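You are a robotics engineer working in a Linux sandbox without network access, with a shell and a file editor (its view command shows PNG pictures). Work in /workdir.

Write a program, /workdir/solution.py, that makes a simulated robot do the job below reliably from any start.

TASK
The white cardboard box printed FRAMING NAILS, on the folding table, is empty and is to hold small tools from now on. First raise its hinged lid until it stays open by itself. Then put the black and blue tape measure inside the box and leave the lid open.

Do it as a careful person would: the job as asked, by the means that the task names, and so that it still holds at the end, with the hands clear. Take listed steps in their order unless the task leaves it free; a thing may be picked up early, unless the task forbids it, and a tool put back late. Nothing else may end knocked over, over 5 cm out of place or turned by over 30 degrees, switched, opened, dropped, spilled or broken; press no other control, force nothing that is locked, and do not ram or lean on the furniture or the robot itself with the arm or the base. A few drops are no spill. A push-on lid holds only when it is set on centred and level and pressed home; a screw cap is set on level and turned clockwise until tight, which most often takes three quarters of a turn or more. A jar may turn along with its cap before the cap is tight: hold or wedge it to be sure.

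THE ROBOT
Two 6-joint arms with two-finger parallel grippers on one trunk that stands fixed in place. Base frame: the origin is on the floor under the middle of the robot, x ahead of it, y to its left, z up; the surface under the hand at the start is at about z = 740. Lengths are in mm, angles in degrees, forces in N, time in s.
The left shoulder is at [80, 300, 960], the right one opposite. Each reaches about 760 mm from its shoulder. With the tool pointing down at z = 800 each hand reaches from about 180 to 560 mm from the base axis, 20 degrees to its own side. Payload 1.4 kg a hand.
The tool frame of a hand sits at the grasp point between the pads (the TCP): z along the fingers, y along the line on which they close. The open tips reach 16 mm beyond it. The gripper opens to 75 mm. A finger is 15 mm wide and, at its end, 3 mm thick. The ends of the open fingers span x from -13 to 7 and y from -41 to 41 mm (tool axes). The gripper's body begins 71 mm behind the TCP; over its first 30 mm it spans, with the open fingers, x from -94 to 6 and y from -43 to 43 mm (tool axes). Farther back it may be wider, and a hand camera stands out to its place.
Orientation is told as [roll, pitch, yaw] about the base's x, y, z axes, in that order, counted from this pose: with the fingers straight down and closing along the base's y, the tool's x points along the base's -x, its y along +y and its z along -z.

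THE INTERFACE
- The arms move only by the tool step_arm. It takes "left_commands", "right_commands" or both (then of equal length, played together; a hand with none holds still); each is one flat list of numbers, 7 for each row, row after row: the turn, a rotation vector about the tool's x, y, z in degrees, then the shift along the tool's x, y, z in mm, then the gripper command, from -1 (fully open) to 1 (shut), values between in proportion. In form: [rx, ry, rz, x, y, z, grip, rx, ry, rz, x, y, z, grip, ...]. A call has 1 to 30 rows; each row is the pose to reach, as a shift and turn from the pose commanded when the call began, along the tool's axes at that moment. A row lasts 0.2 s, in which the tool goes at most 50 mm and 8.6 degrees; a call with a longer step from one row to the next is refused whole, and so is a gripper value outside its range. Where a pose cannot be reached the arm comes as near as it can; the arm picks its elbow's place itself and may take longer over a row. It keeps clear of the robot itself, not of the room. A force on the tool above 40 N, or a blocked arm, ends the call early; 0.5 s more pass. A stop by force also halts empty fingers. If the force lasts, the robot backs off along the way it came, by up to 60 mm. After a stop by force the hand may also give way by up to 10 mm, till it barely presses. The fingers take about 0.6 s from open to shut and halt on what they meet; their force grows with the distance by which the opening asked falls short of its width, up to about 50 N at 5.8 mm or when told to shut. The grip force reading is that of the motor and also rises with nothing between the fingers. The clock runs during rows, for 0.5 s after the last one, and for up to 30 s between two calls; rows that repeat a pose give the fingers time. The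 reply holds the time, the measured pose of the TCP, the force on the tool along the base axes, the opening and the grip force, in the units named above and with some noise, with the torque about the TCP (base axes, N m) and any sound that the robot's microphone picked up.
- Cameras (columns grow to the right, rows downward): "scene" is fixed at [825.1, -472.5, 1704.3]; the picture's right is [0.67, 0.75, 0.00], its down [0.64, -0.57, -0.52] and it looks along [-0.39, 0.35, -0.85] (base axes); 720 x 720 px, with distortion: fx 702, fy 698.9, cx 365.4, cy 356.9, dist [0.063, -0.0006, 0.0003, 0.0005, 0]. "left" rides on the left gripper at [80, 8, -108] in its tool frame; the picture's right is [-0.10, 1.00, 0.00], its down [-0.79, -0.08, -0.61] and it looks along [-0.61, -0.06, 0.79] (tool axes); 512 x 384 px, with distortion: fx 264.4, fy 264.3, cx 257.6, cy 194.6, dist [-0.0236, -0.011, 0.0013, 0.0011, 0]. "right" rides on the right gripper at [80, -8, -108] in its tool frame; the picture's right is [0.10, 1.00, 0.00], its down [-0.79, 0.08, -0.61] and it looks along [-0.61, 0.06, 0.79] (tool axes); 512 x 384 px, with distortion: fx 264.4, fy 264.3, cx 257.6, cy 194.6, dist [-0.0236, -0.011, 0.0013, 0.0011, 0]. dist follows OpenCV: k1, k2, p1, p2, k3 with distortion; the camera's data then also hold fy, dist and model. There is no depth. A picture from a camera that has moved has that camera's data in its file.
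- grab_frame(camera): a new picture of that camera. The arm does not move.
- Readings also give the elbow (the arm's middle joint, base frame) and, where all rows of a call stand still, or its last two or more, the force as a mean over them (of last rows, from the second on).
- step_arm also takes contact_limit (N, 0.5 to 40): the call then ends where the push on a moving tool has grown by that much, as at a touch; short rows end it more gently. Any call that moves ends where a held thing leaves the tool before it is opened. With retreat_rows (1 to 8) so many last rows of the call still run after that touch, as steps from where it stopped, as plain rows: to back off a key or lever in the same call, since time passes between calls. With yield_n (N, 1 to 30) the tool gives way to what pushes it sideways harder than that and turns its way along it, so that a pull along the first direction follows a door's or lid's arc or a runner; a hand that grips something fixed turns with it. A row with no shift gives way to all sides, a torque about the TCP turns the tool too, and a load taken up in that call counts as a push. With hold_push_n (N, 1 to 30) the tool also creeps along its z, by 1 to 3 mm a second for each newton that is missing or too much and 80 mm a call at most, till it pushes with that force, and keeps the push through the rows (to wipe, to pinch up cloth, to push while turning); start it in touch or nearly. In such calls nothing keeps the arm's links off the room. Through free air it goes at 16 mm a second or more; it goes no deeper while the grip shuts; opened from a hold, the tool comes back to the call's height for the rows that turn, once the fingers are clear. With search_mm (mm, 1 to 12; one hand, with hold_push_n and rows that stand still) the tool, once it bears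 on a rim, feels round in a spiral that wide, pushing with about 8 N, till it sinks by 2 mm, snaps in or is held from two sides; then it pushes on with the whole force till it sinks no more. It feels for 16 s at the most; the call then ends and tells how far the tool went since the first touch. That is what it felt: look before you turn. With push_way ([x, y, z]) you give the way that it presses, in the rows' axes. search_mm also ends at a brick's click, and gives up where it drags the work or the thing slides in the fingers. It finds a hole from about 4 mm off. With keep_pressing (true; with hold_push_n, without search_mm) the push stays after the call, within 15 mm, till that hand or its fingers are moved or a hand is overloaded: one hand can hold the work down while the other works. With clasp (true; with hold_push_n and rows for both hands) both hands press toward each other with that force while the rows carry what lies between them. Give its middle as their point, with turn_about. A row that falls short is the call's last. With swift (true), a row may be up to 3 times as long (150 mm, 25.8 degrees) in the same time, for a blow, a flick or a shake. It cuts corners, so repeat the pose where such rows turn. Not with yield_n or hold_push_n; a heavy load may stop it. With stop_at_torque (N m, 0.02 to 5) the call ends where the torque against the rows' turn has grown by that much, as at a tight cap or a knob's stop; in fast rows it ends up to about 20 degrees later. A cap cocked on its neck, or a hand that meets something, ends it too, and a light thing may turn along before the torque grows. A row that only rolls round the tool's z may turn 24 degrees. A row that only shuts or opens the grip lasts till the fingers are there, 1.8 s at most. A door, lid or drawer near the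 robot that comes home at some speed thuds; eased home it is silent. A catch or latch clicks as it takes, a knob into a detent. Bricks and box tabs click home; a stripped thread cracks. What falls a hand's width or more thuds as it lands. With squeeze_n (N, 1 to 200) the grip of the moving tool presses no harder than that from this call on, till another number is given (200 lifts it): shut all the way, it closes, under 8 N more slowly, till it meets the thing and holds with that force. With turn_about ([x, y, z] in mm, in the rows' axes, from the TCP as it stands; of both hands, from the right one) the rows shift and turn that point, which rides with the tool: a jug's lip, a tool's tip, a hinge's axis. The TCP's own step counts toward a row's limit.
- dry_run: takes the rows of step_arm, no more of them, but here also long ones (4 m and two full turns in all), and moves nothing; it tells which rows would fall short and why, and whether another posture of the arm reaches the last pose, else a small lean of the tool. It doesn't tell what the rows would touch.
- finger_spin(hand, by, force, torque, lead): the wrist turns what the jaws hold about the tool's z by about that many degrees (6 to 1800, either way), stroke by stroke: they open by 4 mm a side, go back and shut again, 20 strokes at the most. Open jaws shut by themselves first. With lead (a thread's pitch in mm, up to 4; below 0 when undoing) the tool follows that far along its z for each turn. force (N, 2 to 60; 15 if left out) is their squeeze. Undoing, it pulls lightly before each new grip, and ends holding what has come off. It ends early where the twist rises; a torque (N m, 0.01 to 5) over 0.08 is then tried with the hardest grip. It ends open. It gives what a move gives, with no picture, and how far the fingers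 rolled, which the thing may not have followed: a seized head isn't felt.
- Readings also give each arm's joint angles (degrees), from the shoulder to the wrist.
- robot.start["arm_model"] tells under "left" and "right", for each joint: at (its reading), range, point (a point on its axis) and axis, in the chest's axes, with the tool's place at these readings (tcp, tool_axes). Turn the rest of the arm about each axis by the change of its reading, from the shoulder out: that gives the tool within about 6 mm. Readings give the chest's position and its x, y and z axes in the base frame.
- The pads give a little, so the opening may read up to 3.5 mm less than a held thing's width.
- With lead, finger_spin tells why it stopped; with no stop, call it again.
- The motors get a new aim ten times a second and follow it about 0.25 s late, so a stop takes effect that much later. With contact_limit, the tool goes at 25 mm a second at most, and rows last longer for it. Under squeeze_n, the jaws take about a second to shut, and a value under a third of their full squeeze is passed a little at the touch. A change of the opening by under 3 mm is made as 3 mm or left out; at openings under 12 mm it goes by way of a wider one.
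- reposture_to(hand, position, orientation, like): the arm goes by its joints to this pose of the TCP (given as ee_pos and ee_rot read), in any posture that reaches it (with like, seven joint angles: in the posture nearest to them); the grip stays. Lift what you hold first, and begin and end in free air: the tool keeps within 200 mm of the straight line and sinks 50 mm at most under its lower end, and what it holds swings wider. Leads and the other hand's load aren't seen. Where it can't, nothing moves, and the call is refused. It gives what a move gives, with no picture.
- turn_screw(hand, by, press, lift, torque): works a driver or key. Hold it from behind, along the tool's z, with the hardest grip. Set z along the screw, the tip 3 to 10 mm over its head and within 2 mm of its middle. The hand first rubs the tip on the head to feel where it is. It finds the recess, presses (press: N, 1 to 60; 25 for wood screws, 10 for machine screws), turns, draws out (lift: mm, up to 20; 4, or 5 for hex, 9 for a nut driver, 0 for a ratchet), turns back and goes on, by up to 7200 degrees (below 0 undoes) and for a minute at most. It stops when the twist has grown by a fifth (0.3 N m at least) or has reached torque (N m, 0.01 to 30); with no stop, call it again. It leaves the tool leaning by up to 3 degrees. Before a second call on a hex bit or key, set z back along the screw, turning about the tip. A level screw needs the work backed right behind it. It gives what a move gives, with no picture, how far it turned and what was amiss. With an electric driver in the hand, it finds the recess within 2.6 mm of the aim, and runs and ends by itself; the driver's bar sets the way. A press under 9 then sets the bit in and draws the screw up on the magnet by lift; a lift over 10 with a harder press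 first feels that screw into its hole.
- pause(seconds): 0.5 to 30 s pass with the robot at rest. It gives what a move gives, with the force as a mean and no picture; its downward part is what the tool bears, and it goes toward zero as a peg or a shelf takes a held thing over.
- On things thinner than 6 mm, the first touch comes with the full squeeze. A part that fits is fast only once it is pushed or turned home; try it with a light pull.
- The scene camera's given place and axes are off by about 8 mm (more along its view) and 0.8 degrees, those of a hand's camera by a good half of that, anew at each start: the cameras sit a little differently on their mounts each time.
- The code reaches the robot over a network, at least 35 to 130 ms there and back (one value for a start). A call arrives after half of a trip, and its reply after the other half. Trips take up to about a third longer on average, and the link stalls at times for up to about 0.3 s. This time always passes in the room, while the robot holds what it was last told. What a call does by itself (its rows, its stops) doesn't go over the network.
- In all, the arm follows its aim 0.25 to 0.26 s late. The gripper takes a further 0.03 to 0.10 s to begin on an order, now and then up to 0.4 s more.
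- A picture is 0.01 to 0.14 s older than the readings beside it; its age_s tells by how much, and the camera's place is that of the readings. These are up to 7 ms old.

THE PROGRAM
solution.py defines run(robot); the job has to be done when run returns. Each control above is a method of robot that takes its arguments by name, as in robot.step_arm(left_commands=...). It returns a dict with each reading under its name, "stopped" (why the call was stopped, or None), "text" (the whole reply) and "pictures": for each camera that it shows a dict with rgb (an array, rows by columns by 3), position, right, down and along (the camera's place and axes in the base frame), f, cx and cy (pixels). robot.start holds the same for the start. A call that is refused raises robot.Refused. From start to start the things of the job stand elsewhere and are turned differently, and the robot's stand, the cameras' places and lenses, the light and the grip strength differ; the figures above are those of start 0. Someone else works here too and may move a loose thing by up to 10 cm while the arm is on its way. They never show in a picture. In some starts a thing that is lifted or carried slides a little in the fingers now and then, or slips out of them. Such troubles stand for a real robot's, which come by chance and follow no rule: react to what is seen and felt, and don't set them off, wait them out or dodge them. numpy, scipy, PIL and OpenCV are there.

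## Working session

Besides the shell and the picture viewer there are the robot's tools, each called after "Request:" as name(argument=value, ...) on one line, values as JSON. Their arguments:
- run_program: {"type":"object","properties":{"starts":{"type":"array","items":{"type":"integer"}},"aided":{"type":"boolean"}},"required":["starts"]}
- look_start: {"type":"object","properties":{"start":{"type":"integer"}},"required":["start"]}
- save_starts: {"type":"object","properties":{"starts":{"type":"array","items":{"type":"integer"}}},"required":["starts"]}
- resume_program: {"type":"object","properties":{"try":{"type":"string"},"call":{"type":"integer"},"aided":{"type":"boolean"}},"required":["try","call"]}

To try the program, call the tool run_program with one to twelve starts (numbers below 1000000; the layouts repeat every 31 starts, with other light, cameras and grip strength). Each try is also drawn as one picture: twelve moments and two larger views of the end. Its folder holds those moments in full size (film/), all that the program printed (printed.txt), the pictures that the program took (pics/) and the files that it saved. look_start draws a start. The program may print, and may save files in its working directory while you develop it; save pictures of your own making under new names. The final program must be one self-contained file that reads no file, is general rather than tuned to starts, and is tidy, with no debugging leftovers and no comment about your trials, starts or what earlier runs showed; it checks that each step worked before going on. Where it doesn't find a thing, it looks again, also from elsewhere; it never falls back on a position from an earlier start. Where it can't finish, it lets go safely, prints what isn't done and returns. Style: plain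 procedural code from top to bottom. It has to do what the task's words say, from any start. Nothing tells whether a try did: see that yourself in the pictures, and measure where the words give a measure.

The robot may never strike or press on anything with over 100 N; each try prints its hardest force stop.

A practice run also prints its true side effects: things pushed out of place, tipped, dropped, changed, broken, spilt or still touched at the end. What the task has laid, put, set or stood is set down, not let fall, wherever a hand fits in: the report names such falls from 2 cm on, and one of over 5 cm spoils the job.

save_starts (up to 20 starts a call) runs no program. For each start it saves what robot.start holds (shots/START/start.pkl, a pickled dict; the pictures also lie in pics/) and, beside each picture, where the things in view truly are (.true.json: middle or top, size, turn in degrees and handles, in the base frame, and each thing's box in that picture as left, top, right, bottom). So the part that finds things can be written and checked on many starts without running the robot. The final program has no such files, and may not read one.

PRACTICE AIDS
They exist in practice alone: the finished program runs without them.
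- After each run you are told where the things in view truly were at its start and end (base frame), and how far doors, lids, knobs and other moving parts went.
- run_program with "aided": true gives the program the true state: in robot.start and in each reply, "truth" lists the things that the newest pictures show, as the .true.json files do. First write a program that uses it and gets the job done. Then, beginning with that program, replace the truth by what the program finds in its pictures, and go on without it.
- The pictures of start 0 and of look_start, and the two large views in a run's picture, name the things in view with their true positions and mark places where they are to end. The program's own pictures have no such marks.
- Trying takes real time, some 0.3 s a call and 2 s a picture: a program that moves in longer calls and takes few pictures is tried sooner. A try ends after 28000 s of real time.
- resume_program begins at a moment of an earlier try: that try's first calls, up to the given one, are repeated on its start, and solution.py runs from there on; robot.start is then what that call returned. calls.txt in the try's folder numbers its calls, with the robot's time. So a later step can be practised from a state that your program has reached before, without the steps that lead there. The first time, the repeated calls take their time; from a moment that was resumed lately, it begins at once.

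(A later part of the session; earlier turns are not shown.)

```bash
cd /workdir/dev && cat src/b_vis.py src/b_zbox.py
```

```text
# ---------------------------------------------------------------- pictures

def camera_axes(picture):
    return np.array([picture['right'], picture['down'], picture['along']], float).T


def seen_from(picture, origin, axes):
    """The picture with its camera's pose told in another frame."""
    return dict(picture, position=(picture['position'] - origin) @ axes,
                **{name: np.asarray(picture[name]) @ axes for name in ('right', 'down', 'along')})


def project(picture, points):
    """Pixels of base-frame points; points behind the camera land far outside the picture."""
    local = (points - picture['position']) @ camera_axes(picture)
    depth = np.maximum(local[..., 2], 1e-3)
    x, y = local[..., 0] / depth, local[..., 1] / depth
    k1, k2, p1, p2, k3 = picture.get('dist', np.zeros(5))
    r2 = np.minimum(x * x + y * y, 2.0)
    gain = 1 + r2 * (k1 + r2 * (k2 + r2 * k3))
    u = (x * gain + np.clip(2 * p1 * x * y + p2 * (r2 + 2 * x * x), -1, 1)) * picture['f']
    v = (y * gain + np.clip(2 * p2 * x * y + p1 * (r2 + 2 * y * y), -1, 1)) * picture.get('fy', picture['f'])
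    return np.clip(np.stack([u + picture['cx'], v + picture['cy']], -1), -9000, 9000)


def sight_lines(picture, pixels):
    """Unit vectors from the camera through the pixels."""
    lens = np.array([[picture['f'], 0, picture['cx']], [0, picture.get('fy', picture['f']), picture['cy']], [0, 0, 1]])
    flat = cv2.undistortPoints(np.reshape(pixels, (-1, 1, 2)).astype(float), lens,
                               np.asarray(picture.get('dist', np.zeros(5)), float))[:, 0]
    rays = np.c_[flat, np.ones(len(flat))] @ camera_axes(picture).T
    return (rays / np.linalg.norm(rays, axis=1, keepdims=True)).reshape(np.shape(pixels)[:-1] + (3,))


def point_at_height(picture, pixels, height):
    """Where the lines of sight through the pixels meet a level plane."""
    rays = sight_lines(picture, pixels)
    return picture['position'] + rays * (height - picture['position'][2]) / np.minimum(rays[..., 2:], -1e-3)


def in_picture(picture, pixels, margin=0):
    rows, columns = picture['rgb'].shape[:2]
    return ((pixels >= margin) & (pixels <= [columns - 1 - margin, rows - 1 - margin])).all(-1)


def sample(image, pixels):
    return map_coordinates(image, [pixels[..., 1], pixels[..., 0]], order=1, mode='constant')


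def ink_on_plane(picture, origin, axes, xs, ys):
    """The picture laid flat on a plane, as how much darker each spot is than the paper round it."""
    x, y = np.meshgrid(xs, ys)
    pixels = project(picture, origin + x[..., None] * axes[:, 0] + y[..., None] * axes[:, 1]).astype(np.float32)
    flat = cv2.remap(picture['rgb'][..., 0].astype(np.float32), pixels, None, cv2.INTER_LINEAR)
    size = 2 * int(7 / (xs[1] - xs[0])) + 1
    paper = cv2.morphologyEx(flat, cv2.MORPH_CLOSE, cv2.getStructuringElement(cv2.MORPH_ELLIPSE, (size, size)))
    return (paper - flat) / (paper + 8)


def correlate(image, pattern):
    """Normalised correlation at every shift, which blank parts of the image cannot win."""
    pattern = pattern - pattern.mean()
    flat = np.full_like(pattern, 1 / pattern.size)
    spread = cv2.matchTemplate(image * image, flat, cv2.TM_CCORR) - cv2.matchTemplate(image, flat, cv2.TM_CCORR) ** 2
    return cv2.matchTemplate(image, pattern, cv2.TM_CCORR) / (pattern.size * pattern.std() * np.sqrt(spread + 0.002))


# ---------------------------------------------------------------- the hands' cameras

# The outline of an open finger as its hand's camera sees it, in the tool frame.
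FINGER_OUTLINE = np.array([[-27, 38, -14], [-17.7, 38, 0], [-11.5, 38, 9], [-4, 38, 14.5], [6, 38, 16], [6, 40.6, 16],
                           [6, 42.9, 5], [6, 44.3, -5], [6, 48.8, -19]])
MOUNT_ERRORS = grid(*[np.arange(-14, 15)] * 3)


def finger_match(picture):
    """For each possible error of the camera's place on the hand, how well the open fingers' outline fits."""
    light = cv2.GaussianBlur(np.log(picture['rgb'][..., 0].astype(np.float32) + 8), (0, 0), 1.2)
    total = 0
    for side in (1, -1):
        corners = project(picture, FINGER_OUTLINE * [1, side, 1] + MOUNT_ERRORS[:, None])
        edges = np.diff(corners, axis=1)
        outward = 1.5 * side * edges[..., ::-1] * [1, -1] / np.linalg.norm(edges, axis=-1, keepdims=True)
        for share in (0.25, 0.75):
            spots = corners[:, :-1] + share * edges
            contrast = sample(light, spots + outward) - sample(light, spots - outward)
            total += np.minimum(np.maximum(contrast, -0.5 * contrast), 0.5).mean(1) / 4
    return total


# ---------------------------------------------------------------- the lid's lettering

def search_lettering(picture, near, span, yaws):
    """The shut box whose lid matches the picture best within span of a point."""
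    small = cv2.resize(LETTERING[:160, :234], None, fx=0.5, fy=0.5, interpolation=cv2.INTER_AREA)
    steps = np.arange(-span - 120, span + 121, 2.0)
    ink = ink_on_plane(picture, [near[0], near[1], TABLE + BOX_HEIGHT + LID_THICKNESS], np.eye(3), steps, steps)
    ink = cv2.GaussianBlur(ink, (0, 0), 1.0)
    best = (-1, None)
    for yaw in yaws:
        warp = cv2.getRotationMatrix2D((58.5, 40.0), -yaw, 1) + [[0, 0, 1.5], [0, 0, 20]]
        pattern = cv2.GaussianBlur(cv2.warpAffine(small, warp, (121, 121)), (0, 0), 1.0)
        _, score, _, (column, row) = cv2.minMaxLoc(correlate(ink, pattern))
        if score > best[0]:
            middle = np.array([near[0] + steps[column + 60], near[1] + steps[row + 60], TABLE + BOX_HEIGHT])
            best = (score, {'at': middle - turn(Z, yaw) @ [0, BOX_DEPTH / 2, 0], 'yaw': float(yaw), 'lid': 0.0})
    return best[1]


def lettering_marks():
    """Spots of the lettering (column, row) that have edges both ways, so that they can be found again."""
    strength = cv2.cornerMinEigenVal(LETTERING, 19)
    marks = [(c, r) for c in range(27, 210, 10) for r in (28, 40, 53, 92, 108, 124)]
    return np.array([m for m in marks if strength[m[1], m[0]] > 0.12 * strength.max()])


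MARKS = lettering_marks()
MARK_POINTS = np.c_[MARKS + 0.5 - [BOX_HALF_LENGTH, 0], np.full(len(MARKS), LID_THICKNESS)]


def match_marks(picture, origin, axes, span, half):
    """The marks that are found within span of where the lid's pose puts them, and their pixels."""
    pad = span + half
    xs, ys = np.arange(-pad, 235 + pad) + 0.5 - BOX_HALF_LENGTH, np.arange(-pad, 161 + pad) + 0.5
    ink = ink_on_plane(picture, origin + axes[:, 2] * LID_THICKNESS, axes, xs, ys)
    found, seen = [], []
    for point, (column, row) in zip(MARK_POINTS, MARKS):
        window = ink[row:row + 2 * pad + 1, column:column + 2 * pad + 1]
        patch = LETTERING[row - half:row + half + 1, column - half:column + half + 1]
        scores = correlate(window, patch)
        _, score, _, (u, v) = cv2.minMaxLoc(scores)
        if score > 0.6 and 0 < u < 2 * span and 0 < v < 2 * span:
            peak = [(a - c) / (2 * (a + c - 2 * score) - 1e-6)
                    for a, c in (scores[v, [u - 1, u + 1]], scores[[v - 1, v + 1], u])]
            found.append(point)
            seen.append(point + [u - span + peak[0], v - span + peak[1], 0])
    return np.reshape(found, (-1, 3)), project(picture, origin + np.reshape(seen, (-1, 3)) @ axes.T)


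def fit_lettering(picture, origin, axes, span):
    """The pose of the lid as this camera sees it, from a rough one, and how many marks agree with it."""
    start_origin, start_axes, eye = origin, axes, np.asarray(picture['position'])

    def moved(change):
        swing = Rotation.from_rotvec(change[:3], degrees=True).as_matrix()
        return eye + swing @ (start_origin - eye) + change[3:], swing @ start_axes

    def misses(change):
        at, turned = moved(change)
        return project(picture, at + points @ turned.T) - pixels

    change = np.zeros(6)
    for reach, half in ((span, 20), (15, 16), (7, 12), (4, 12)):
        points, pixels = match_marks(picture, origin, axes, reach, half)
        if len(points) >= 5 and reach > 10:
            seen = point_at_height(seen_from(picture, origin, axes), pixels, LID_THICKNESS)[:, :2].astype(np.float32)
            agree = cv2.estimateAffine2D(points[:, :2].astype(np.float32), seen, ransacReprojThreshold=3.0)[1][:, 0] > 0
            points, pixels = points[agree], pixels[agree]
        if len(points) < 5:
            return 0, origin, axes
        change = least_squares(lambda c: np.r_[misses(c).ravel(), c[:3] / 8, c[3:] / 60], change, loss='soft_l1').x
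        origin, axes = moved(change)
    return int((np.linalg.norm(misses(change), axis=1) < 1.2).sum()), origin, axes


def read_lid_from_hand(picture, box):
    """Like fit_lettering, for a hand's camera, whose aim is known only within some degrees."""
    eye, best = np.asarray(picture['position']), (0, None, None)
    for lean in ([0, 0, 0], [4, 0, 0], [-4, 0, 0], [0, 4, 0], [0, -4, 0]):
        swing = Rotation.from_rotvec(lean, degrees=True).as_matrix()
        fit = fit_lettering(picture, eye + swing @ (box['at'] - eye), swing @ lid_axes(box), 40)
        best = max(best, fit, key=lambda f: f[0])
        if best[0] >= 35:
            break
    return best

# ---------------------------------------------------------------- finding the box

def edge_field(image):
    """For each pixel a complex number: its size tells how surely an edge runs there, half its angle across it."""
    light = cv2.GaussianBlur(np.log(image.astype(np.float32) + 12), (0, 0), 0.7)
    dx, dy = cv2.Sobel(light, -1, 1, 0), cv2.Sobel(light, -1, 0, 1)
    real, imaginary, energy = (cv2.GaussianBlur(part.sum(-1), (0, 0), 1.2)
                               for part in (dx * dx - dy * dy, 2 * dx * dy, dx * dx + dy * dy))
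    return (real + 1j * imaginary) / (energy + 3 * np.median(energy) + 1e-6)


def hidden(points, eye, blocks):
    """Whether one of the blocks lies between the eye and each point."""
    result = False
    for middle, axes, half, rounding in blocks:
        start, sight = (points - middle) @ axes, (eye - points) @ axes
        length = np.linalg.norm(sight, axis=-1)
        faces = np.array([(side * (half + rounding) - start) / (sight + 1e-9) for side in (1, -1)])
        result = result | (np.maximum(faces.min(0).max(-1), 6 / length) < np.minimum(faces.max(0).min(-1), 1))
    return result


def dashes(*corners):
    """Short pieces, each a pair of ends, along the line through the corners."""
    runs = [np.linspace(a, b, int(np.linalg.norm(np.subtract(b, a)) / 8) + 1) for a, b in zip(corners, corners[1:])]
    return np.concatenate([np.stack([run[:-1], run[1:]], 1) for run in runs])


def ring(grow, z):
    x, near, far = BOX_HALF_LENGTH + grow, -grow, BOX_DEPTH + grow
    return [(-x, near, z), (-x, far, z), (x, far, z), (x, near, z), (-x, near, z)]


TRAY_EDGES = np.concatenate([dashes(*ring(-1, 0.5)), dashes(*ring(-3.5, BOX_FLOOR - BOX_HEIGHT)),
                             dashes(*ring(0.5, -BOX_HEIGHT))]
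                            + [dashes(*ends) for ends in zip(ring(-1, 0)[:4], ring(-1, -BOX_HEIGHT))])
LID_EDGES = np.concatenate([dashes(*ring(0.2, 1)[:4]),
                            dashes((-TAB_HALF_WIDTH, TAB_END + 0.2, 1), (TAB_HALF_WIDTH, TAB_END + 0.2, 1))])


def edge_match(picture, field, box, in_front):
    """How well each piece of the tray's and the lid's edges shows in the picture; 0 where it is hidden."""
    ends = box['at'] + np.concatenate([TRAY_EDGES @ box_axes(box).T, LID_EDGES @ lid_axes(box).T])
    pixels = project(picture, ends)
    along = (pixels[:, 1] - pixels[:, 0]) @ [1, 1j]
    match = -(sample(field, pixels.mean(1)) * np.conj(along) ** 2).real / (np.abs(along) ** 2 + 1)
    unseen = hidden(ends.mean(1), picture['position'], wall_blocks(box) + lid_blocks(box) + in_front)
    return np.where(unseen | ~in_picture(picture, pixels.mean(1), 2), 0, match - 0.3)


def find_open_box(picture, before, span, in_front):
    """The box whose rim and raised lid fit the picture's edges best within span of where it was, or None."""
    steps = np.arange(-span - 150, span + 151, 2.0)
    plane = box_middle(before) + np.stack([*np.meshgrid(steps, steps), np.zeros((len(steps),) * 2)], -1)
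    flat = edge_field(cv2.remap(picture['rgb'], project(picture, plane).astype(np.float32), None, cv2.INTER_LINEAR,
                                borderMode=cv2.BORDER_REPLICATE))
    flat = np.dstack([flat.real, flat.imag]).astype(np.float32)
    guesses = []
    for yaw in before['yaw'] + np.arange(-70, 71, 2.0):
        rim = np.zeros((151, 151, 2), np.float32)
        corners = ((np.array(ring(-1, 0)) - [0, BOX_DEPTH / 2, 0]) @ turn(Z, yaw).T)[:, :2] / 2 + 75
        for a, b in zip(corners, corners[1:]):
            across = -np.exp(2j * np.angle((b - a) @ [1, 1j]))
            cv2.line(rim, a.round().astype(int).tolist(), b.round().astype(int).tolist(), (across.real, across.imag))
        _, score, _, (column, row) = cv2.minMaxLoc(cv2.matchTemplate(flat, rim, cv2.TM_CCORR))
        guesses.append((score / np.count_nonzero(rim.any(-1)), *plane[row + 75, column + 75, :2], yaw))
    field = edge_field(picture['rgb'])

    def box_at(values):
        middle = np.array([values[0], values[1], before['at'][2]])
        return {'at': middle - turn(Z, values[2]) @ [0, BOX_DEPTH / 2, 0], 'yaw': values[2], 'lid': values[3]}

    def misfit(values):
        return -edge_match(picture, field, box_at(values), in_front).sum()

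    def refined(places):
        start = min(([*place, lid] for place in places for lid in np.arange(8, 130, 2.0)), key=misfit)
        simplex = start + np.vstack([np.zeros(4), np.diag([2, 2, 1, 1.5])])
        return minimize(misfit, start, method='Nelder-Mead', options={'initial_simplex': simplex, 'xatol': 0.2, 'fatol': 1})

    stayed, moved = refined([[*box_middle(before)[:2], before['yaw']]]), refined([guess[1:] for guess in sorted(guesses)[-4:]])
    box = box_at((moved if moved.fun < stayed.fun - 12 else stayed).x)
    match = edge_match(picture, field, box, in_front)
    box['dbg'] = (match[:len(TRAY_EDGES)].sum(), match[len(TRAY_EDGES):].sum())
    return box if match[:len(TRAY_EDGES)].sum() > 25 and match[len(TRAY_EDGES):].sum() > 7 else None


def find_shut_box(picture, near, span):
    """The box, found by the lettering on its shut or barely raised lid within span of a point, or None."""
    guess = search_lettering(picture, near, span, np.arange(0, 360, 5))
    count, origin, axes = fit_lettering(picture, guess['at'], lid_axes(guess), 15)
    if count < 15:
        return None
    lid, yaw = np.degrees([np.arctan2(axes[2, 1], axes[2, 2]), np.arctan2(axes[1, 0], axes[0, 0])])
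    lid = lid if lid > 8 else 0.0
    centre = turn(Z, yaw) @ turn(X, lid) @ [0, BOX_DEPTH / 2, LID_THICKNESS]
    pixel = project(picture, origin + axes @ [0, BOX_DEPTH / 2, LID_THICKNESS])
    return {'at': point_at_height(picture, pixel, TABLE + BOX_HEIGHT + centre[2]) - centre, 'yaw': yaw, 'lid': lid, 'dbg': (count,)}


def find_box(picture, before, in_front):
    """The box as the picture shows it, or None; before is how it was last seen, if it was."""
    if not before:
        return find_shut_box(picture, TABLE_MIDDLE, 450)
    return find_shut_box(picture, box_middle(before), 130) or find_open_box(picture, before, 130, in_front)


def box_has_moved(before, now):
    return np.linalg.norm(box_middle(now) - box_middle(before)) > 12 or angle_between(box_axes(now), box_axes(before)) > 6
```

```bash
cd /workdir/dev && cat src/c_tape.py src/d_ztall.py dbg.py build.sh harness.py t7.py
```

```text
# ---------------------------------------------------------------- finding the tape measure

# The tape measure's frame sits in its middle: x toward the button's end, y through it, z up from its flat foot.
TAPE_HALF = np.array([35.0, 15.0, 34.0])
STANCES = [(np.eye(3), TAPE_HALF[2]), (turn(X, 90), TAPE_HALF[1]), (turn(X, -90), TAPE_HALF[1])]


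def round_about_y(radius, degrees, y=0.0):
    return turn(-Y, degrees) @ [radius, y, 0]


CASE_PROFILE = np.vstack([round_about_y(34.5, np.arange(0, 181, 15)),
                          [[-34.5, 0, -11], [-34.5, 0, -22], [-34.5, 0, -32], [-33, 0, -34], [-16, 0, -34], [0, 0, -34],
                           [16, 0, -34], [33, 0, -34], [34.5, 0, -32], [34.5, 0, -22], [34.5, 0, -11], [34.5, 0, 0]]])
CASE_NORMALS = np.cross(Y, np.gradient(CASE_PROFILE, axis=0))


def tape_spots():
    """Spots on the tape measure, the ways they face, the areas they stand for and whether they are blue."""
    spots = [(round_about_y(36, 52 + a, y), round_about_y(1, 52 + 3 * a), 70, True) for a in (-8, 0, 8) for y in (-3, 3)]
    spots += [(round_about_y(21, a, -15), -Y, 100, True) for a in range(0, 360, 30)]
    spots += [(round_about_y(r, a, 15), Y, 90, True) for r in (16, 22) for a in (-30, 0, 30, 150, 180, 210)]
    for side in (1, -1):
        spots += [(round_about_y(34.5, a, 8 * side), round_about_y(1, a), 170, False) for a in (-20, 0, 20, *range(85, 210, 20))]
        spots += [(round_about_y(31, a, 14 * side), side * Y, 100, False) for a in (0, 30, 90, 135, 180, 210, 330)]
        spots += [(round_about_y(38, a, 14 * side), side * Y, 300, False) for a in (225, 315)]
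    return [np.array(column) for column in zip(*spots)]


SPOTS, SPOT_NORMALS, SPOT_AREAS, SPOT_BLUE = tape_spots()


def against_table(picture):
    """The picture's red, green and blue as shares of those of the lit table."""
    rgb = cv2.GaussianBlur(picture['rgb'].astype(np.float32), (0, 0), 0.7)
    spots = project(picture, grid(range(150, 800, 10), range(-500, 500, 10), [TABLE]))
    colours = rgb[tuple(spots[in_picture(picture, spots)].astype(int).T[::-1])]
    colours = colours if len(colours) > 100 else rgb.reshape(-1, 3)
    return np.moveaxis(rgb / colours[colours[:, 1] >= np.percentile(colours[:, 1], 70)].mean(0), -1, 0)


def tape_match(picture, light, blue, places, axes, gap):
    """For each pose of the tape measure the evidence of its outline, its blue and its black, and the most there could be."""
    view = np.einsum('ni,nij->nj', picture['position'] - places, axes)
    distance = np.linalg.norm(view, axis=1, keepdims=True)
    pixel = distance / picture['f']
    near_side = np.where(view[:, 1:2] > 0, 1, -1)
    outline = CASE_PROFILE - (near_side * np.sign(view @ CASE_NORMALS.T) * 14.7)[..., None] * Y
    corners = project(picture, places[:, None] + outline @ inverse(axes))
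    edges = np.diff(corners, axis=1)
    lengths = np.linalg.norm(edges, axis=-1) + 1e-6
    outward = edges[..., ::-1] * [1, -1] * (near_side * gap / pixel / lengths)[..., None]
    middles = corners[:, :-1] + edges / 2
    contrast = np.clip(sample(light, middles + outward) - sample(light, middles - outward), 0, 0.5) / 0.5
    spots = project(picture, places[:, None] + SPOTS @ inverse(axes))
    areas = np.maximum(view @ SPOT_NORMALS.T / distance, 0) * SPOT_AREAS
    blueness = sample(blue, spots)
    blackness = np.clip(-0.45 - sample(light, spots), 0, 0.4) / 0.4 * (1 - blueness)
    weights = [lengths * pixel / 230, areas * SPOT_BLUE / 1000, areas * ~SPOT_BLUE / 2500]
    seen = [contrast * in_picture(picture, middles, 6), blueness, blackness]
    return (np.stack([(w * s).sum(1) for w, s in zip(weights, seen)], 1), np.stack([w.sum(1) for w in weights], 1))


def find_tape(picture, near, span, ground=TABLE, ruled_out=()):
    """The pose of the tape measure within span of a point, or None."""
    red, green, blue = against_table(picture) + 0.03
    light, blue = np.log(red), np.clip(((blue - np.maximum(red, green)) / (blue + 0.08) - 0.1) / 0.2, 0, 1)
    steps = np.arange(-span, span + 1, 4.0)
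    plane = np.stack([*np.meshgrid(near[0] + steps, near[1] + steps), np.full((len(steps),) * 2, ground + 35)], -1)
    pixels = project(picture, plane)
    dark_near, blue_near = (cv2.GaussianBlur(sample(part, pixels), (0, 0), 5) for part in (np.clip(-0.6 - light, 0, 0.4), blue))
    likely = dark_near * np.minimum(blue_near, 0.3 - 0.3 * blue_near)
    for spot in ruled_out:
        likely[np.linalg.norm((plane - spot)[..., :2], axis=-1) < 50] = 0
    peaks = np.argwhere((likely == cv2.dilate(likely, np.ones((15, 15)))) & (likely > 0.001))
    peaks = sorted(peaks, key=lambda peak: -likely[tuple(peak)])[:8]
    best = (0.55, None)
    give = 1.0 if picture['position'][2] < ground + 350 else 0.0
    for stance, height in STANCES if peaks else ():
        tries = np.array([[*plane[row, column, :2], 0, 0] for row, column in peaks])
        for shifts, turns, nearer, gap in (
                (range(-42, 43, 7), range(0, 360, 20), (-14, 0, 14), 5), ((-3.5, 0, 3.5), (-10, -5, 0, 5, 10), (-7, 0, 7), 3),
                ((-1.5, 0, 1.5), (-3, 0, 3), (-4, 0, 4), 2), ((-0.7, 0, 0.7), (-1.5, 0, 1.5), (-2, 0, 2), 1.6)):
            tries = (tries[:, None] + grid(shifts, shifts, turns, np.unique(give * np.array(nearer)))).reshape(-1, 4)
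            places, axes = np.c_[tries[:, :2], np.full(len(tries), ground + height)], turn(Z, tries[:, 2]) @ stance
            sight = picture['position'] - places
            places += sight * tries[:, 3:] / np.linalg.norm(sight, axis=1, keepdims=True)
            found, possible = tape_match(picture, light, blue, places, axes, gap)
            scores = (found - possible * [0.25, 0.3, 0.6]).sum(1) - 8 * np.maximum(0.03 - found[:, 1], 0)
            scores -= (tries[:, 3] / 60) ** 2
            tries = tries[np.argsort(-scores)[:60 if gap > 3 else 10]]
        k = scores.argmax()
        if scores[k] > best[0]:
            best = scores[k], {'at': places[k], 'axes': axes[k], 'dbg': (scores[k], *found[k] / possible[k])}
    return best[1]

# ---------------------------------------------------------------- tall things on the table

def robot_cover(world, picture):
    """The part of the picture that the robot itself, or the box, fills."""
    cover = np.zeros(picture['rgb'].shape[:2], np.uint8)
    solids = STAND + ([block(box_middle(world['box']) - 42 * Z, [125, 90, 45], box_axes(world['box']))] if world['box'] else [])
    rows, columns = cover.shape
    pixels = grid(range(2, rows, 4), range(2, columns, 4))[:, ::-1]
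    rays = sight_lines(picture, pixels)
    covered = hidden(picture['position'] + 2000 * rays, picture['position'], solids)
    for hand in HANDS:
        centres, radii = arm_balls(hand, joints_for(hand, *picture['poses'][hand])[0], FULL_OPENING)
        centres = np.vstack([centres, np.linspace(centres[-1], SHOULDERS[hand] - 40 * Z, 7)]) - picture['position']
        radii, ahead = np.r_[radii, np.full(7, 50)], rays @ centres.T
        apart = np.linalg.norm(centres, axis=1)
        covered |= ((apart ** 2 - ahead ** 2 < (radii + 0.012 * apart) ** 2) & (ahead > 0) & (apart > 75)).any(1)
    return cv2.resize(covered.reshape(rows // 4, -1).astype(np.float32), (columns, rows))


def map_tall_things(world, pictures):
    """For the tall black things and the tall blue ones, their top and how far each cell of the table is from them.

    One stands where the pictures show its colour all the way up from the table.
    """
    columns = CELLS[:, :, None] + np.arange(15, 195, 16)[:, None] * Z
    counts = 0
    for picture in pictures:
        red, green, blue = against_table(picture) + 0.03
        bluish = (blue > 1.1 * red) & (green > 0.3)
        foreign = (blue > 1.1 * red) | (green < 0.22) | ((green < 0.4) & (blue > 0.83 * red))
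        pixels = project(picture, columns)
        seen = in_picture(picture, pixels) & (sample(robot_cover(world, picture), pixels) < 0.1)
        counts = counts + np.array([(seen * sample(cv2.GaussianBlur(mask.astype(np.float32), (0, 0), 2), pixels)).sum(-1)
                                    for mask in (bluish, foreign, ~foreign)])
    bluish, filled, free = counts
    known = [box_middle(world['box'])] + ([world['tape']['at']] if world['tape'] else [])
    tall = (filled > 6) & (filled > 2.5 * free) & (CELLS[..., 0] > 280)
    tall &= gaps(CELLS, 0, [block(at, [0, 0, 100]) for at in known]) > 110
    tall = cv2.morphologyEx(tall.astype(np.uint8), cv2.MORPH_OPEN, np.ones((3, 3), np.uint8)) > 0
    world['dbg'] = (CELLS, filled, free, tall * (1 - 0.6 * (bluish < 0.25 * filled)))
    return [(TABLE + height, np.maximum(CELL_SIZE * cv2.distanceTransform((~cells).astype(np.uint8), cv2.DIST_L2, 5) - 8, 0))
            for height, cells in ((BLACK_CLUTTER, tall), (BLUE_CLUTTER, tall & (bluish > 0.25 * filled))) if cells.any()]


def bare_spots(world, picture):
    """Spots between the arms where the picture shows nothing but table, or where the tape measure stands now."""
    red, green, blue = against_table(picture) + 0.03
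    light = cv2.GaussianBlur(np.log(green), (0, 0), 1.5)
    steep = np.hypot(*np.gradient(light)) * picture['f'] / np.linalg.norm(picture['position'] - TABLE_MIDDLE) > 0.03
    odd = steep | (green < 0.35) | (blue > 1.15 * red) | (blue < 0.75 * red) | (robot_cover(world, picture) > 0.1)
    spots = grid(range(280, 561, 35), range(-210, 281, 35), [TABLE])
    patches = spots[:, None] + grid(range(-60, 61, 6), range(-60, 61, 6), [0])
    pixels = project(picture, patches)
    odd = (sample(odd.astype(np.float32), pixels) > 0.5) | ~in_picture(picture, pixels)
    odd |= hidden(patches, picture['position'], box_blocks(world['box']))
    if world['tape']:
        odd &= ~hidden(patches, picture['position'], tape_blocks(world['tape'])) & (gaps(patches, 0, tape_blocks(world['tape'])) > 25)
    tab = world['box']['at'] + box_axes(world['box']) @ [0, TAB_END + 50, -BOX_HEIGHT]
    apart = gaps(spots, 0, [block(box_middle(world['box']), [BOX_HALF_LENGTH, BOX_DEPTH / 2, 100], box_axes(world['box']))]
                 + ([] if lid_is_open(world['box']) else [block(tab, [0, 0, 0], rounding=60)]))
    cost = odd.mean(1) + (apart < 70)
    order = np.argsort(cost)[:30]
    world['dbg2'] = spots, cost
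    return spots[order[cost[order] < 0.08]]

import pickle

def thing(world, name):
    for t in world['reply'].get('truth') or []:
        world.setdefault('truth', {})[t['name']] = t
    return world.get('truth', {}).get(name)

def true_box(world):
    l = thing(world, 'framing nail box lid')
    if l: return {'at': np.array(l['pivot']), 'yaw': np.degrees(np.arctan2(l['axis'][1], l['axis'][0])), 'lid': l['now']}

def dbg_box(world, box):
    if not box: return 'None'
    b = true_box(world)
    if not b: return '%s %.0f lid %.0f %s' % (box_middle(box)[:2].round(), box['yaw'], box['lid'], np.round(box['dbg']))
    return 'err %s %.0f lid %.0f %s' % ((box_middle(box) - box_middle(b))[:2].round(), (box['yaw'] - b['yaw'] + 180) % 360 - 180, box['lid'], np.round(box['dbg']))

def dbg_tape(world, tape):
    if not tape: return 'None'
    t = thing(world, 'tape measure'); p, h, w = grip_on(tape)
    if not t: return '%s %.0f w%.0f score %.2f' % (tape['at'].round(), h, w, tape['dbg'][0])
    return 'err %s %.0f w%.0f score %.2f' % ((tape['at'] - t['centre']).round(), (h - t['yaw'] + 90) % 180 - 90, w, tape['dbg'][0])

def dbg_keep(world, camera, picture):
    thing(world, '')
    world.setdefault('kept', []).append({'camera': camera, 'picture': dict(picture, rgb=cv2.imencode('.png', picture['rgb'])[1]), 'truth': dict(world.get('truth', {})), 'box': world['box'], 'tape': world['tape'], 'time': world.get('time', 0)})

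def dbg_end(world, undone):
    dbg(world, 'end', str(undone))
    pickle.dump(world['kept'], open('kept.pkl', 'wb'))

def dbg(world, hand, text):
    b = true_box(world); r = world['reply']; t = thing(world, 'tape measure')
    extra = ''
    if b:
        b0 = world.setdefault('box0', b)
        now = ' | lid %.0f shift %s %.0f' % (b['lid'], ((box_middle(b) - box_middle(b0)) @ box_axes(b0)).round() + 0, (b['yaw'] - b0['yaw'] + 180) % 360 - 180 + 0.001)
        if now != world.get('box_was'): extra = world['box_was'] = now
    if t and (t['centre'], t['yaw'], t['tilt']) != world.get('tape_was'):
        extra += ' | tape %s %s %s' % (t['centre'], t['yaw'], t['tilt']); world['tape_was'] = (t['centre'], t['yaw'], t['tilt'])
    world['time'] = r.get('time', world.get('time', 0))
    open('log.txt', 'a').write('%5.1f %s %s%s\n' % (world['time'], hand, text, extra))
cd /workdir/dev && cat src/[a-f]_*.py dbg.py $1 > ../solution.py && python -m py_compile ../solution.py && python -m pyflakes ../solution.py 2>/dev/null
from common import *
import time,glob
exec(''.join(open(f).read() for f in sorted(glob.glob('/workdir/dev/src/[a-f]_*.py'))))
from lib0 import pose_of
def truebox(th,lid=0):
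    l=th['framing nail box lid']; piv=np.array(l['pivot']); out=np.array(l['handles'][0])-piv; ax=l['axis']
    return {'at':piv,'yaw':np.degrees(np.arctan2(ax[1],ax[0])),'lid':lid}
def clutter(th):
    # true clutter, completed from the fixed furniture layout
    ref=load(0)[1]; extra=load(16)[1]; e21=load(21)[1]
    def T(t): 
        M=np.eye(4); M[:3,:3]=turn(Z,t['yaw']); M[:3,3]=t['centre']; return M
    allt={n:(T(t),t['size']) for n,t in ref.items() if 'size' in t}
    for src,via in ((extra,'blue water beaker'),(e21,'black tool case')):
        G=T(ref[via])@np.linalg.inv(T(src[via]))
        for n,t in src.items():
            if 'size' in t and n not in allt: allt[n]=(G@T(t),t['size'])
    via=[n for n in ('hammer','blue water beaker','black tool case') if n in th][0]
    G=T(th[via])@np.linalg.inv(allt[via][0]); out={}
    for n,(M,sz) in allt.items():
        if n in('tape measure','framing nail box') or 'screw'==n[-5:]: continue
        M=G@M; h=np.array(sz)/2
        if n=='black tool case': M[2,3]+=15; h[2]+=15
        out[n]=block(M[:3,3],[0,0,h[2]-20],rounding=55) if 'beaker' in n else block(M[:3,3],h,M[:3,:3])
    return out
def mount(d,h):
    p,R=pose_of(d,h); pic=d['pictures'][h]
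    return dict(pic,position=(pic['position']-p)@R,**{n:pic[n]@R for n in('right','down','along')})
def trueworld(s):
    d,th=load(s); t=th['tape measure']; cl=clutter(th)
    w={'box':truebox(th),'tape':{'at':np.array(t['centre']),'axes':turn(Z,t['yaw']),'ground':TABLE},'holder':None,'tall':[(1000,gaps(CELLS+100*Z,0,[cl['blue water beaker']]).clip(0)),(945,gaps(CELLS+100*Z,0,[cl['black tool case']]).clip(0))],'mount':{h:mount(d,h) for h in HANDS},
       'pose':{h:arm_frames(h,np.array([sw,-25,115,55,0,0.]))[:2] for h,sw in (('left',45),('right',-45))}}
    return w,cl,d,th
def kept(run,s):
    K=pickle.load(open(glob.glob(f'/workdir/runs/{run:03d}_start{s}/kept.pkl')[0],'rb'))
    for k in K: k['picture']['rgb']=cv2.imdecode(k['picture']['rgb'],1)
    return K
def draw_tape(im,pic,t,col=(0,255,0)):
    for y in (-14.7,14.7):
        px=project(pic,t['at']+(CASE_PROFILE+[0,y,0])@t['axes'].T); cv2.polylines(im,[(px*16).round().astype(np.int32)],True,col,1,cv2.LINE_AA,4)
from harness import *
import sys
exec(open('dbg.py').read())
rng=np.random.default_rng(int(sys.argv[1])); res=[]
for s in range(31):
    w,cl,d,th=trueworld(s); w['box']['lid']=119; w['parked']=dict(w['pose'])
    body=block(box_middle(w['box']),[118,81,90],box_axes(w['box']))
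    bare=grid(range(280,480,45),range(-200,281,60),[TABLE]); w['bare']=bare[gaps(bare+40*Z,0,[body])>70]
    t0=w['tape']['at']; out=[]
    memo={}; real=places_to_put
    def cached(world,width,height):
        if width not in memo: memo[width]=real(world,width,height)
        return memo[width]
    places_to_put=cached
    for k in range(8):
        lying=k>1
        while True:
            at=t0+(box_middle(w['box'])-t0)*rng.uniform(0,0.5)+rng.normal(size=3)*40; at[2]=755 if lying else 774
            if k>5: at=box_middle(w['box'])+box_axes(w['box'])@[rng.uniform(-75,75),rng.uniform(-40,40),-67]; break
            if gaps(at,0,[body,cl['blue water beaker']])>38 and at[0]>200: break
        w['tape']={'at':at,'axes':turn(Z,rng.uniform(0,360))@turn(X,90*lying)}
        p=plan_take(w); res.append((k,p['cost']))
        out.append('%s%s%4.0f(%3.0f)'%(p['hand'][0],'B' if p['inside'] else 'T',min(p['cost'],999),gaps(at,0,[body])))
    places_to_put=real
    print('%2d'%s,' '.join(out))
res=np.array(res)
for nm,m in(('standing',res[:,0]<2),('lying',(res[:,0]>1)&(res[:,0]<6)),('in box',res[:,0]>5)): print(nm,[(res[m,1]<c).mean().round(2) for c in(15,50,100,200)])
```

```bash
cd /workdir && ls runs | tail -30; cat runs/011_start41/log.txt | cut -c1-200; grep -h -B1 -A3 "left the" runs/011_start3[357]/log.txt | cut -c1-200; grep -h "left the" runs/011_start41/calls.txt | cut -c1-400
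```

```text
008_start23
008_start6
009_start1
009_start11
009_start12
009_start16
009_start21
009_start23
009_start29
009_start3
009_start6
009_start8
010_start0
010_start1
010_start13
010_start21
010_start23
010_start5
011_start31
011_start33
011_start34
011_start35
011_start37
011_start38
011_start39
011_start40
011_start41
011_start42
011_start43
011_start45
  0.0 box err [ 8. -5.] -0 lid 0 [84] | lid -0 shift [0. 0. 0.] 0 | tape [296.0, 138.0, 773.0] -53.0 1
  0.0 tape err [ 11. -10.   1.] 3 w30 score 1.09
  0.0 right lid plan 2.8 [ 0.7 16.1 19.  40.7  1. ]
  0.0 right lettering 76 off [-8.  8. -1.] skew 1.5
  0.0 stay err [ 8. -5.] -0 lid 0 [83]
  0.0 stay err [ 8. -5.] -0 lid 0 [84]
  0.0 box err [ 9. -6.] -0 lid 118 [109.  32.] | lid 119 shift [-2. -9.  0.] 0
  0.0 tape err [ 10. -10.   1.] 3 w30 score 0.92
  0.0 right take 2.1 heading 130 tilt 15 inside True
  0.0 tape err [ 3. -2.  7.] -5 w30 score 0.98
  0.0 tape err [ 4. -3.  7.] -5 w30 score 0.94
 63.7 right gripped 32.0 err [-0.7 -2.2 -1.8] | tape [297.0, 139.0, 774.0] -55.0 0
 67.2 right STOP stopped in row 10 (right hand): the held thing left the tool; the commanded pose is now the measured one | tape [253.0, 90.0, 756.0] -55.0 90
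 67.2 right LOST
 67.2 box err [ 9. -6.] -0 lid 118 [109.  32.]
 67.2 tape err [13.  1. -1.] -10 w68 score 0.97
 67.2 right take 14.6 heading 115 tilt 30 inside True
 67.2 tape err [ 0. -6.  8.] 0 w68 score 1.42
 67.2 tape err [-0. -5.  6.] 2 w68 score 1.34
 98.5 right gripped 67.1 err [ 0.8  0.2 -0.3]
102.6 right STOP stopped in row 10 (right hand): the held thing left the tool; the commanded pose is now the measured one | tape [276.0, 41.0, 756.0] -50.0 90
102.6 right LOST
109.5 end the robot refused a move (row 4 steps farther than a row can; nothing moved)
 60.0 right gripped 31.9 err [ 0.7  0.7 -0.9] | tape [448.0, 115.0, 774.0] -150.0 0
 64.0 right STOP stopped in row 7 (right hand): the held thing left the tool; the commanded pose is now the measured one | tape [434.0, 102.0, 773.0] -150.0 1
 64.0 right LOST
 64.0 box err [4. 4.] 0 lid 116 [91. 31.]
 64.0 tape err [-2.  4.  1.] 2 w30 score 1.55
--
 64.8 right gripped 31.7 err [-0.  -0.2  4.7] | tape [396.0, 201.0, 774.0] -146.0 1
 68.4 right STOP stopped in row 7 (right hand): the held thing left the tool; the commanded pose is now the measured one | tape [388.0, 190.0, 773.0] -144.0 1
 68.4 right LOST
 68.4 box err [ 8. 25.] -0 lid 118 [37. 21.]
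 68.4 tape err [ 4. 20.  1.] 4 w30 score 0.92
--
 65.1 right put 3.1 inside True open 31.7 | tape [356.0, 160.0, 834.0] 57.0 4
 67.7 right STOP stopped in row 6 (right hand): the held thing left the tool; the commanded pose is now the measured one | tape [284.0, 254.0, 756.0] 30.0 90
 67.7 right LOST
 67.7 box err [ 9. 15.] -1 lid 116 [73. 26.]
 67.7 tape err [19.  7. -1.] 88 w68 score 0.93
```

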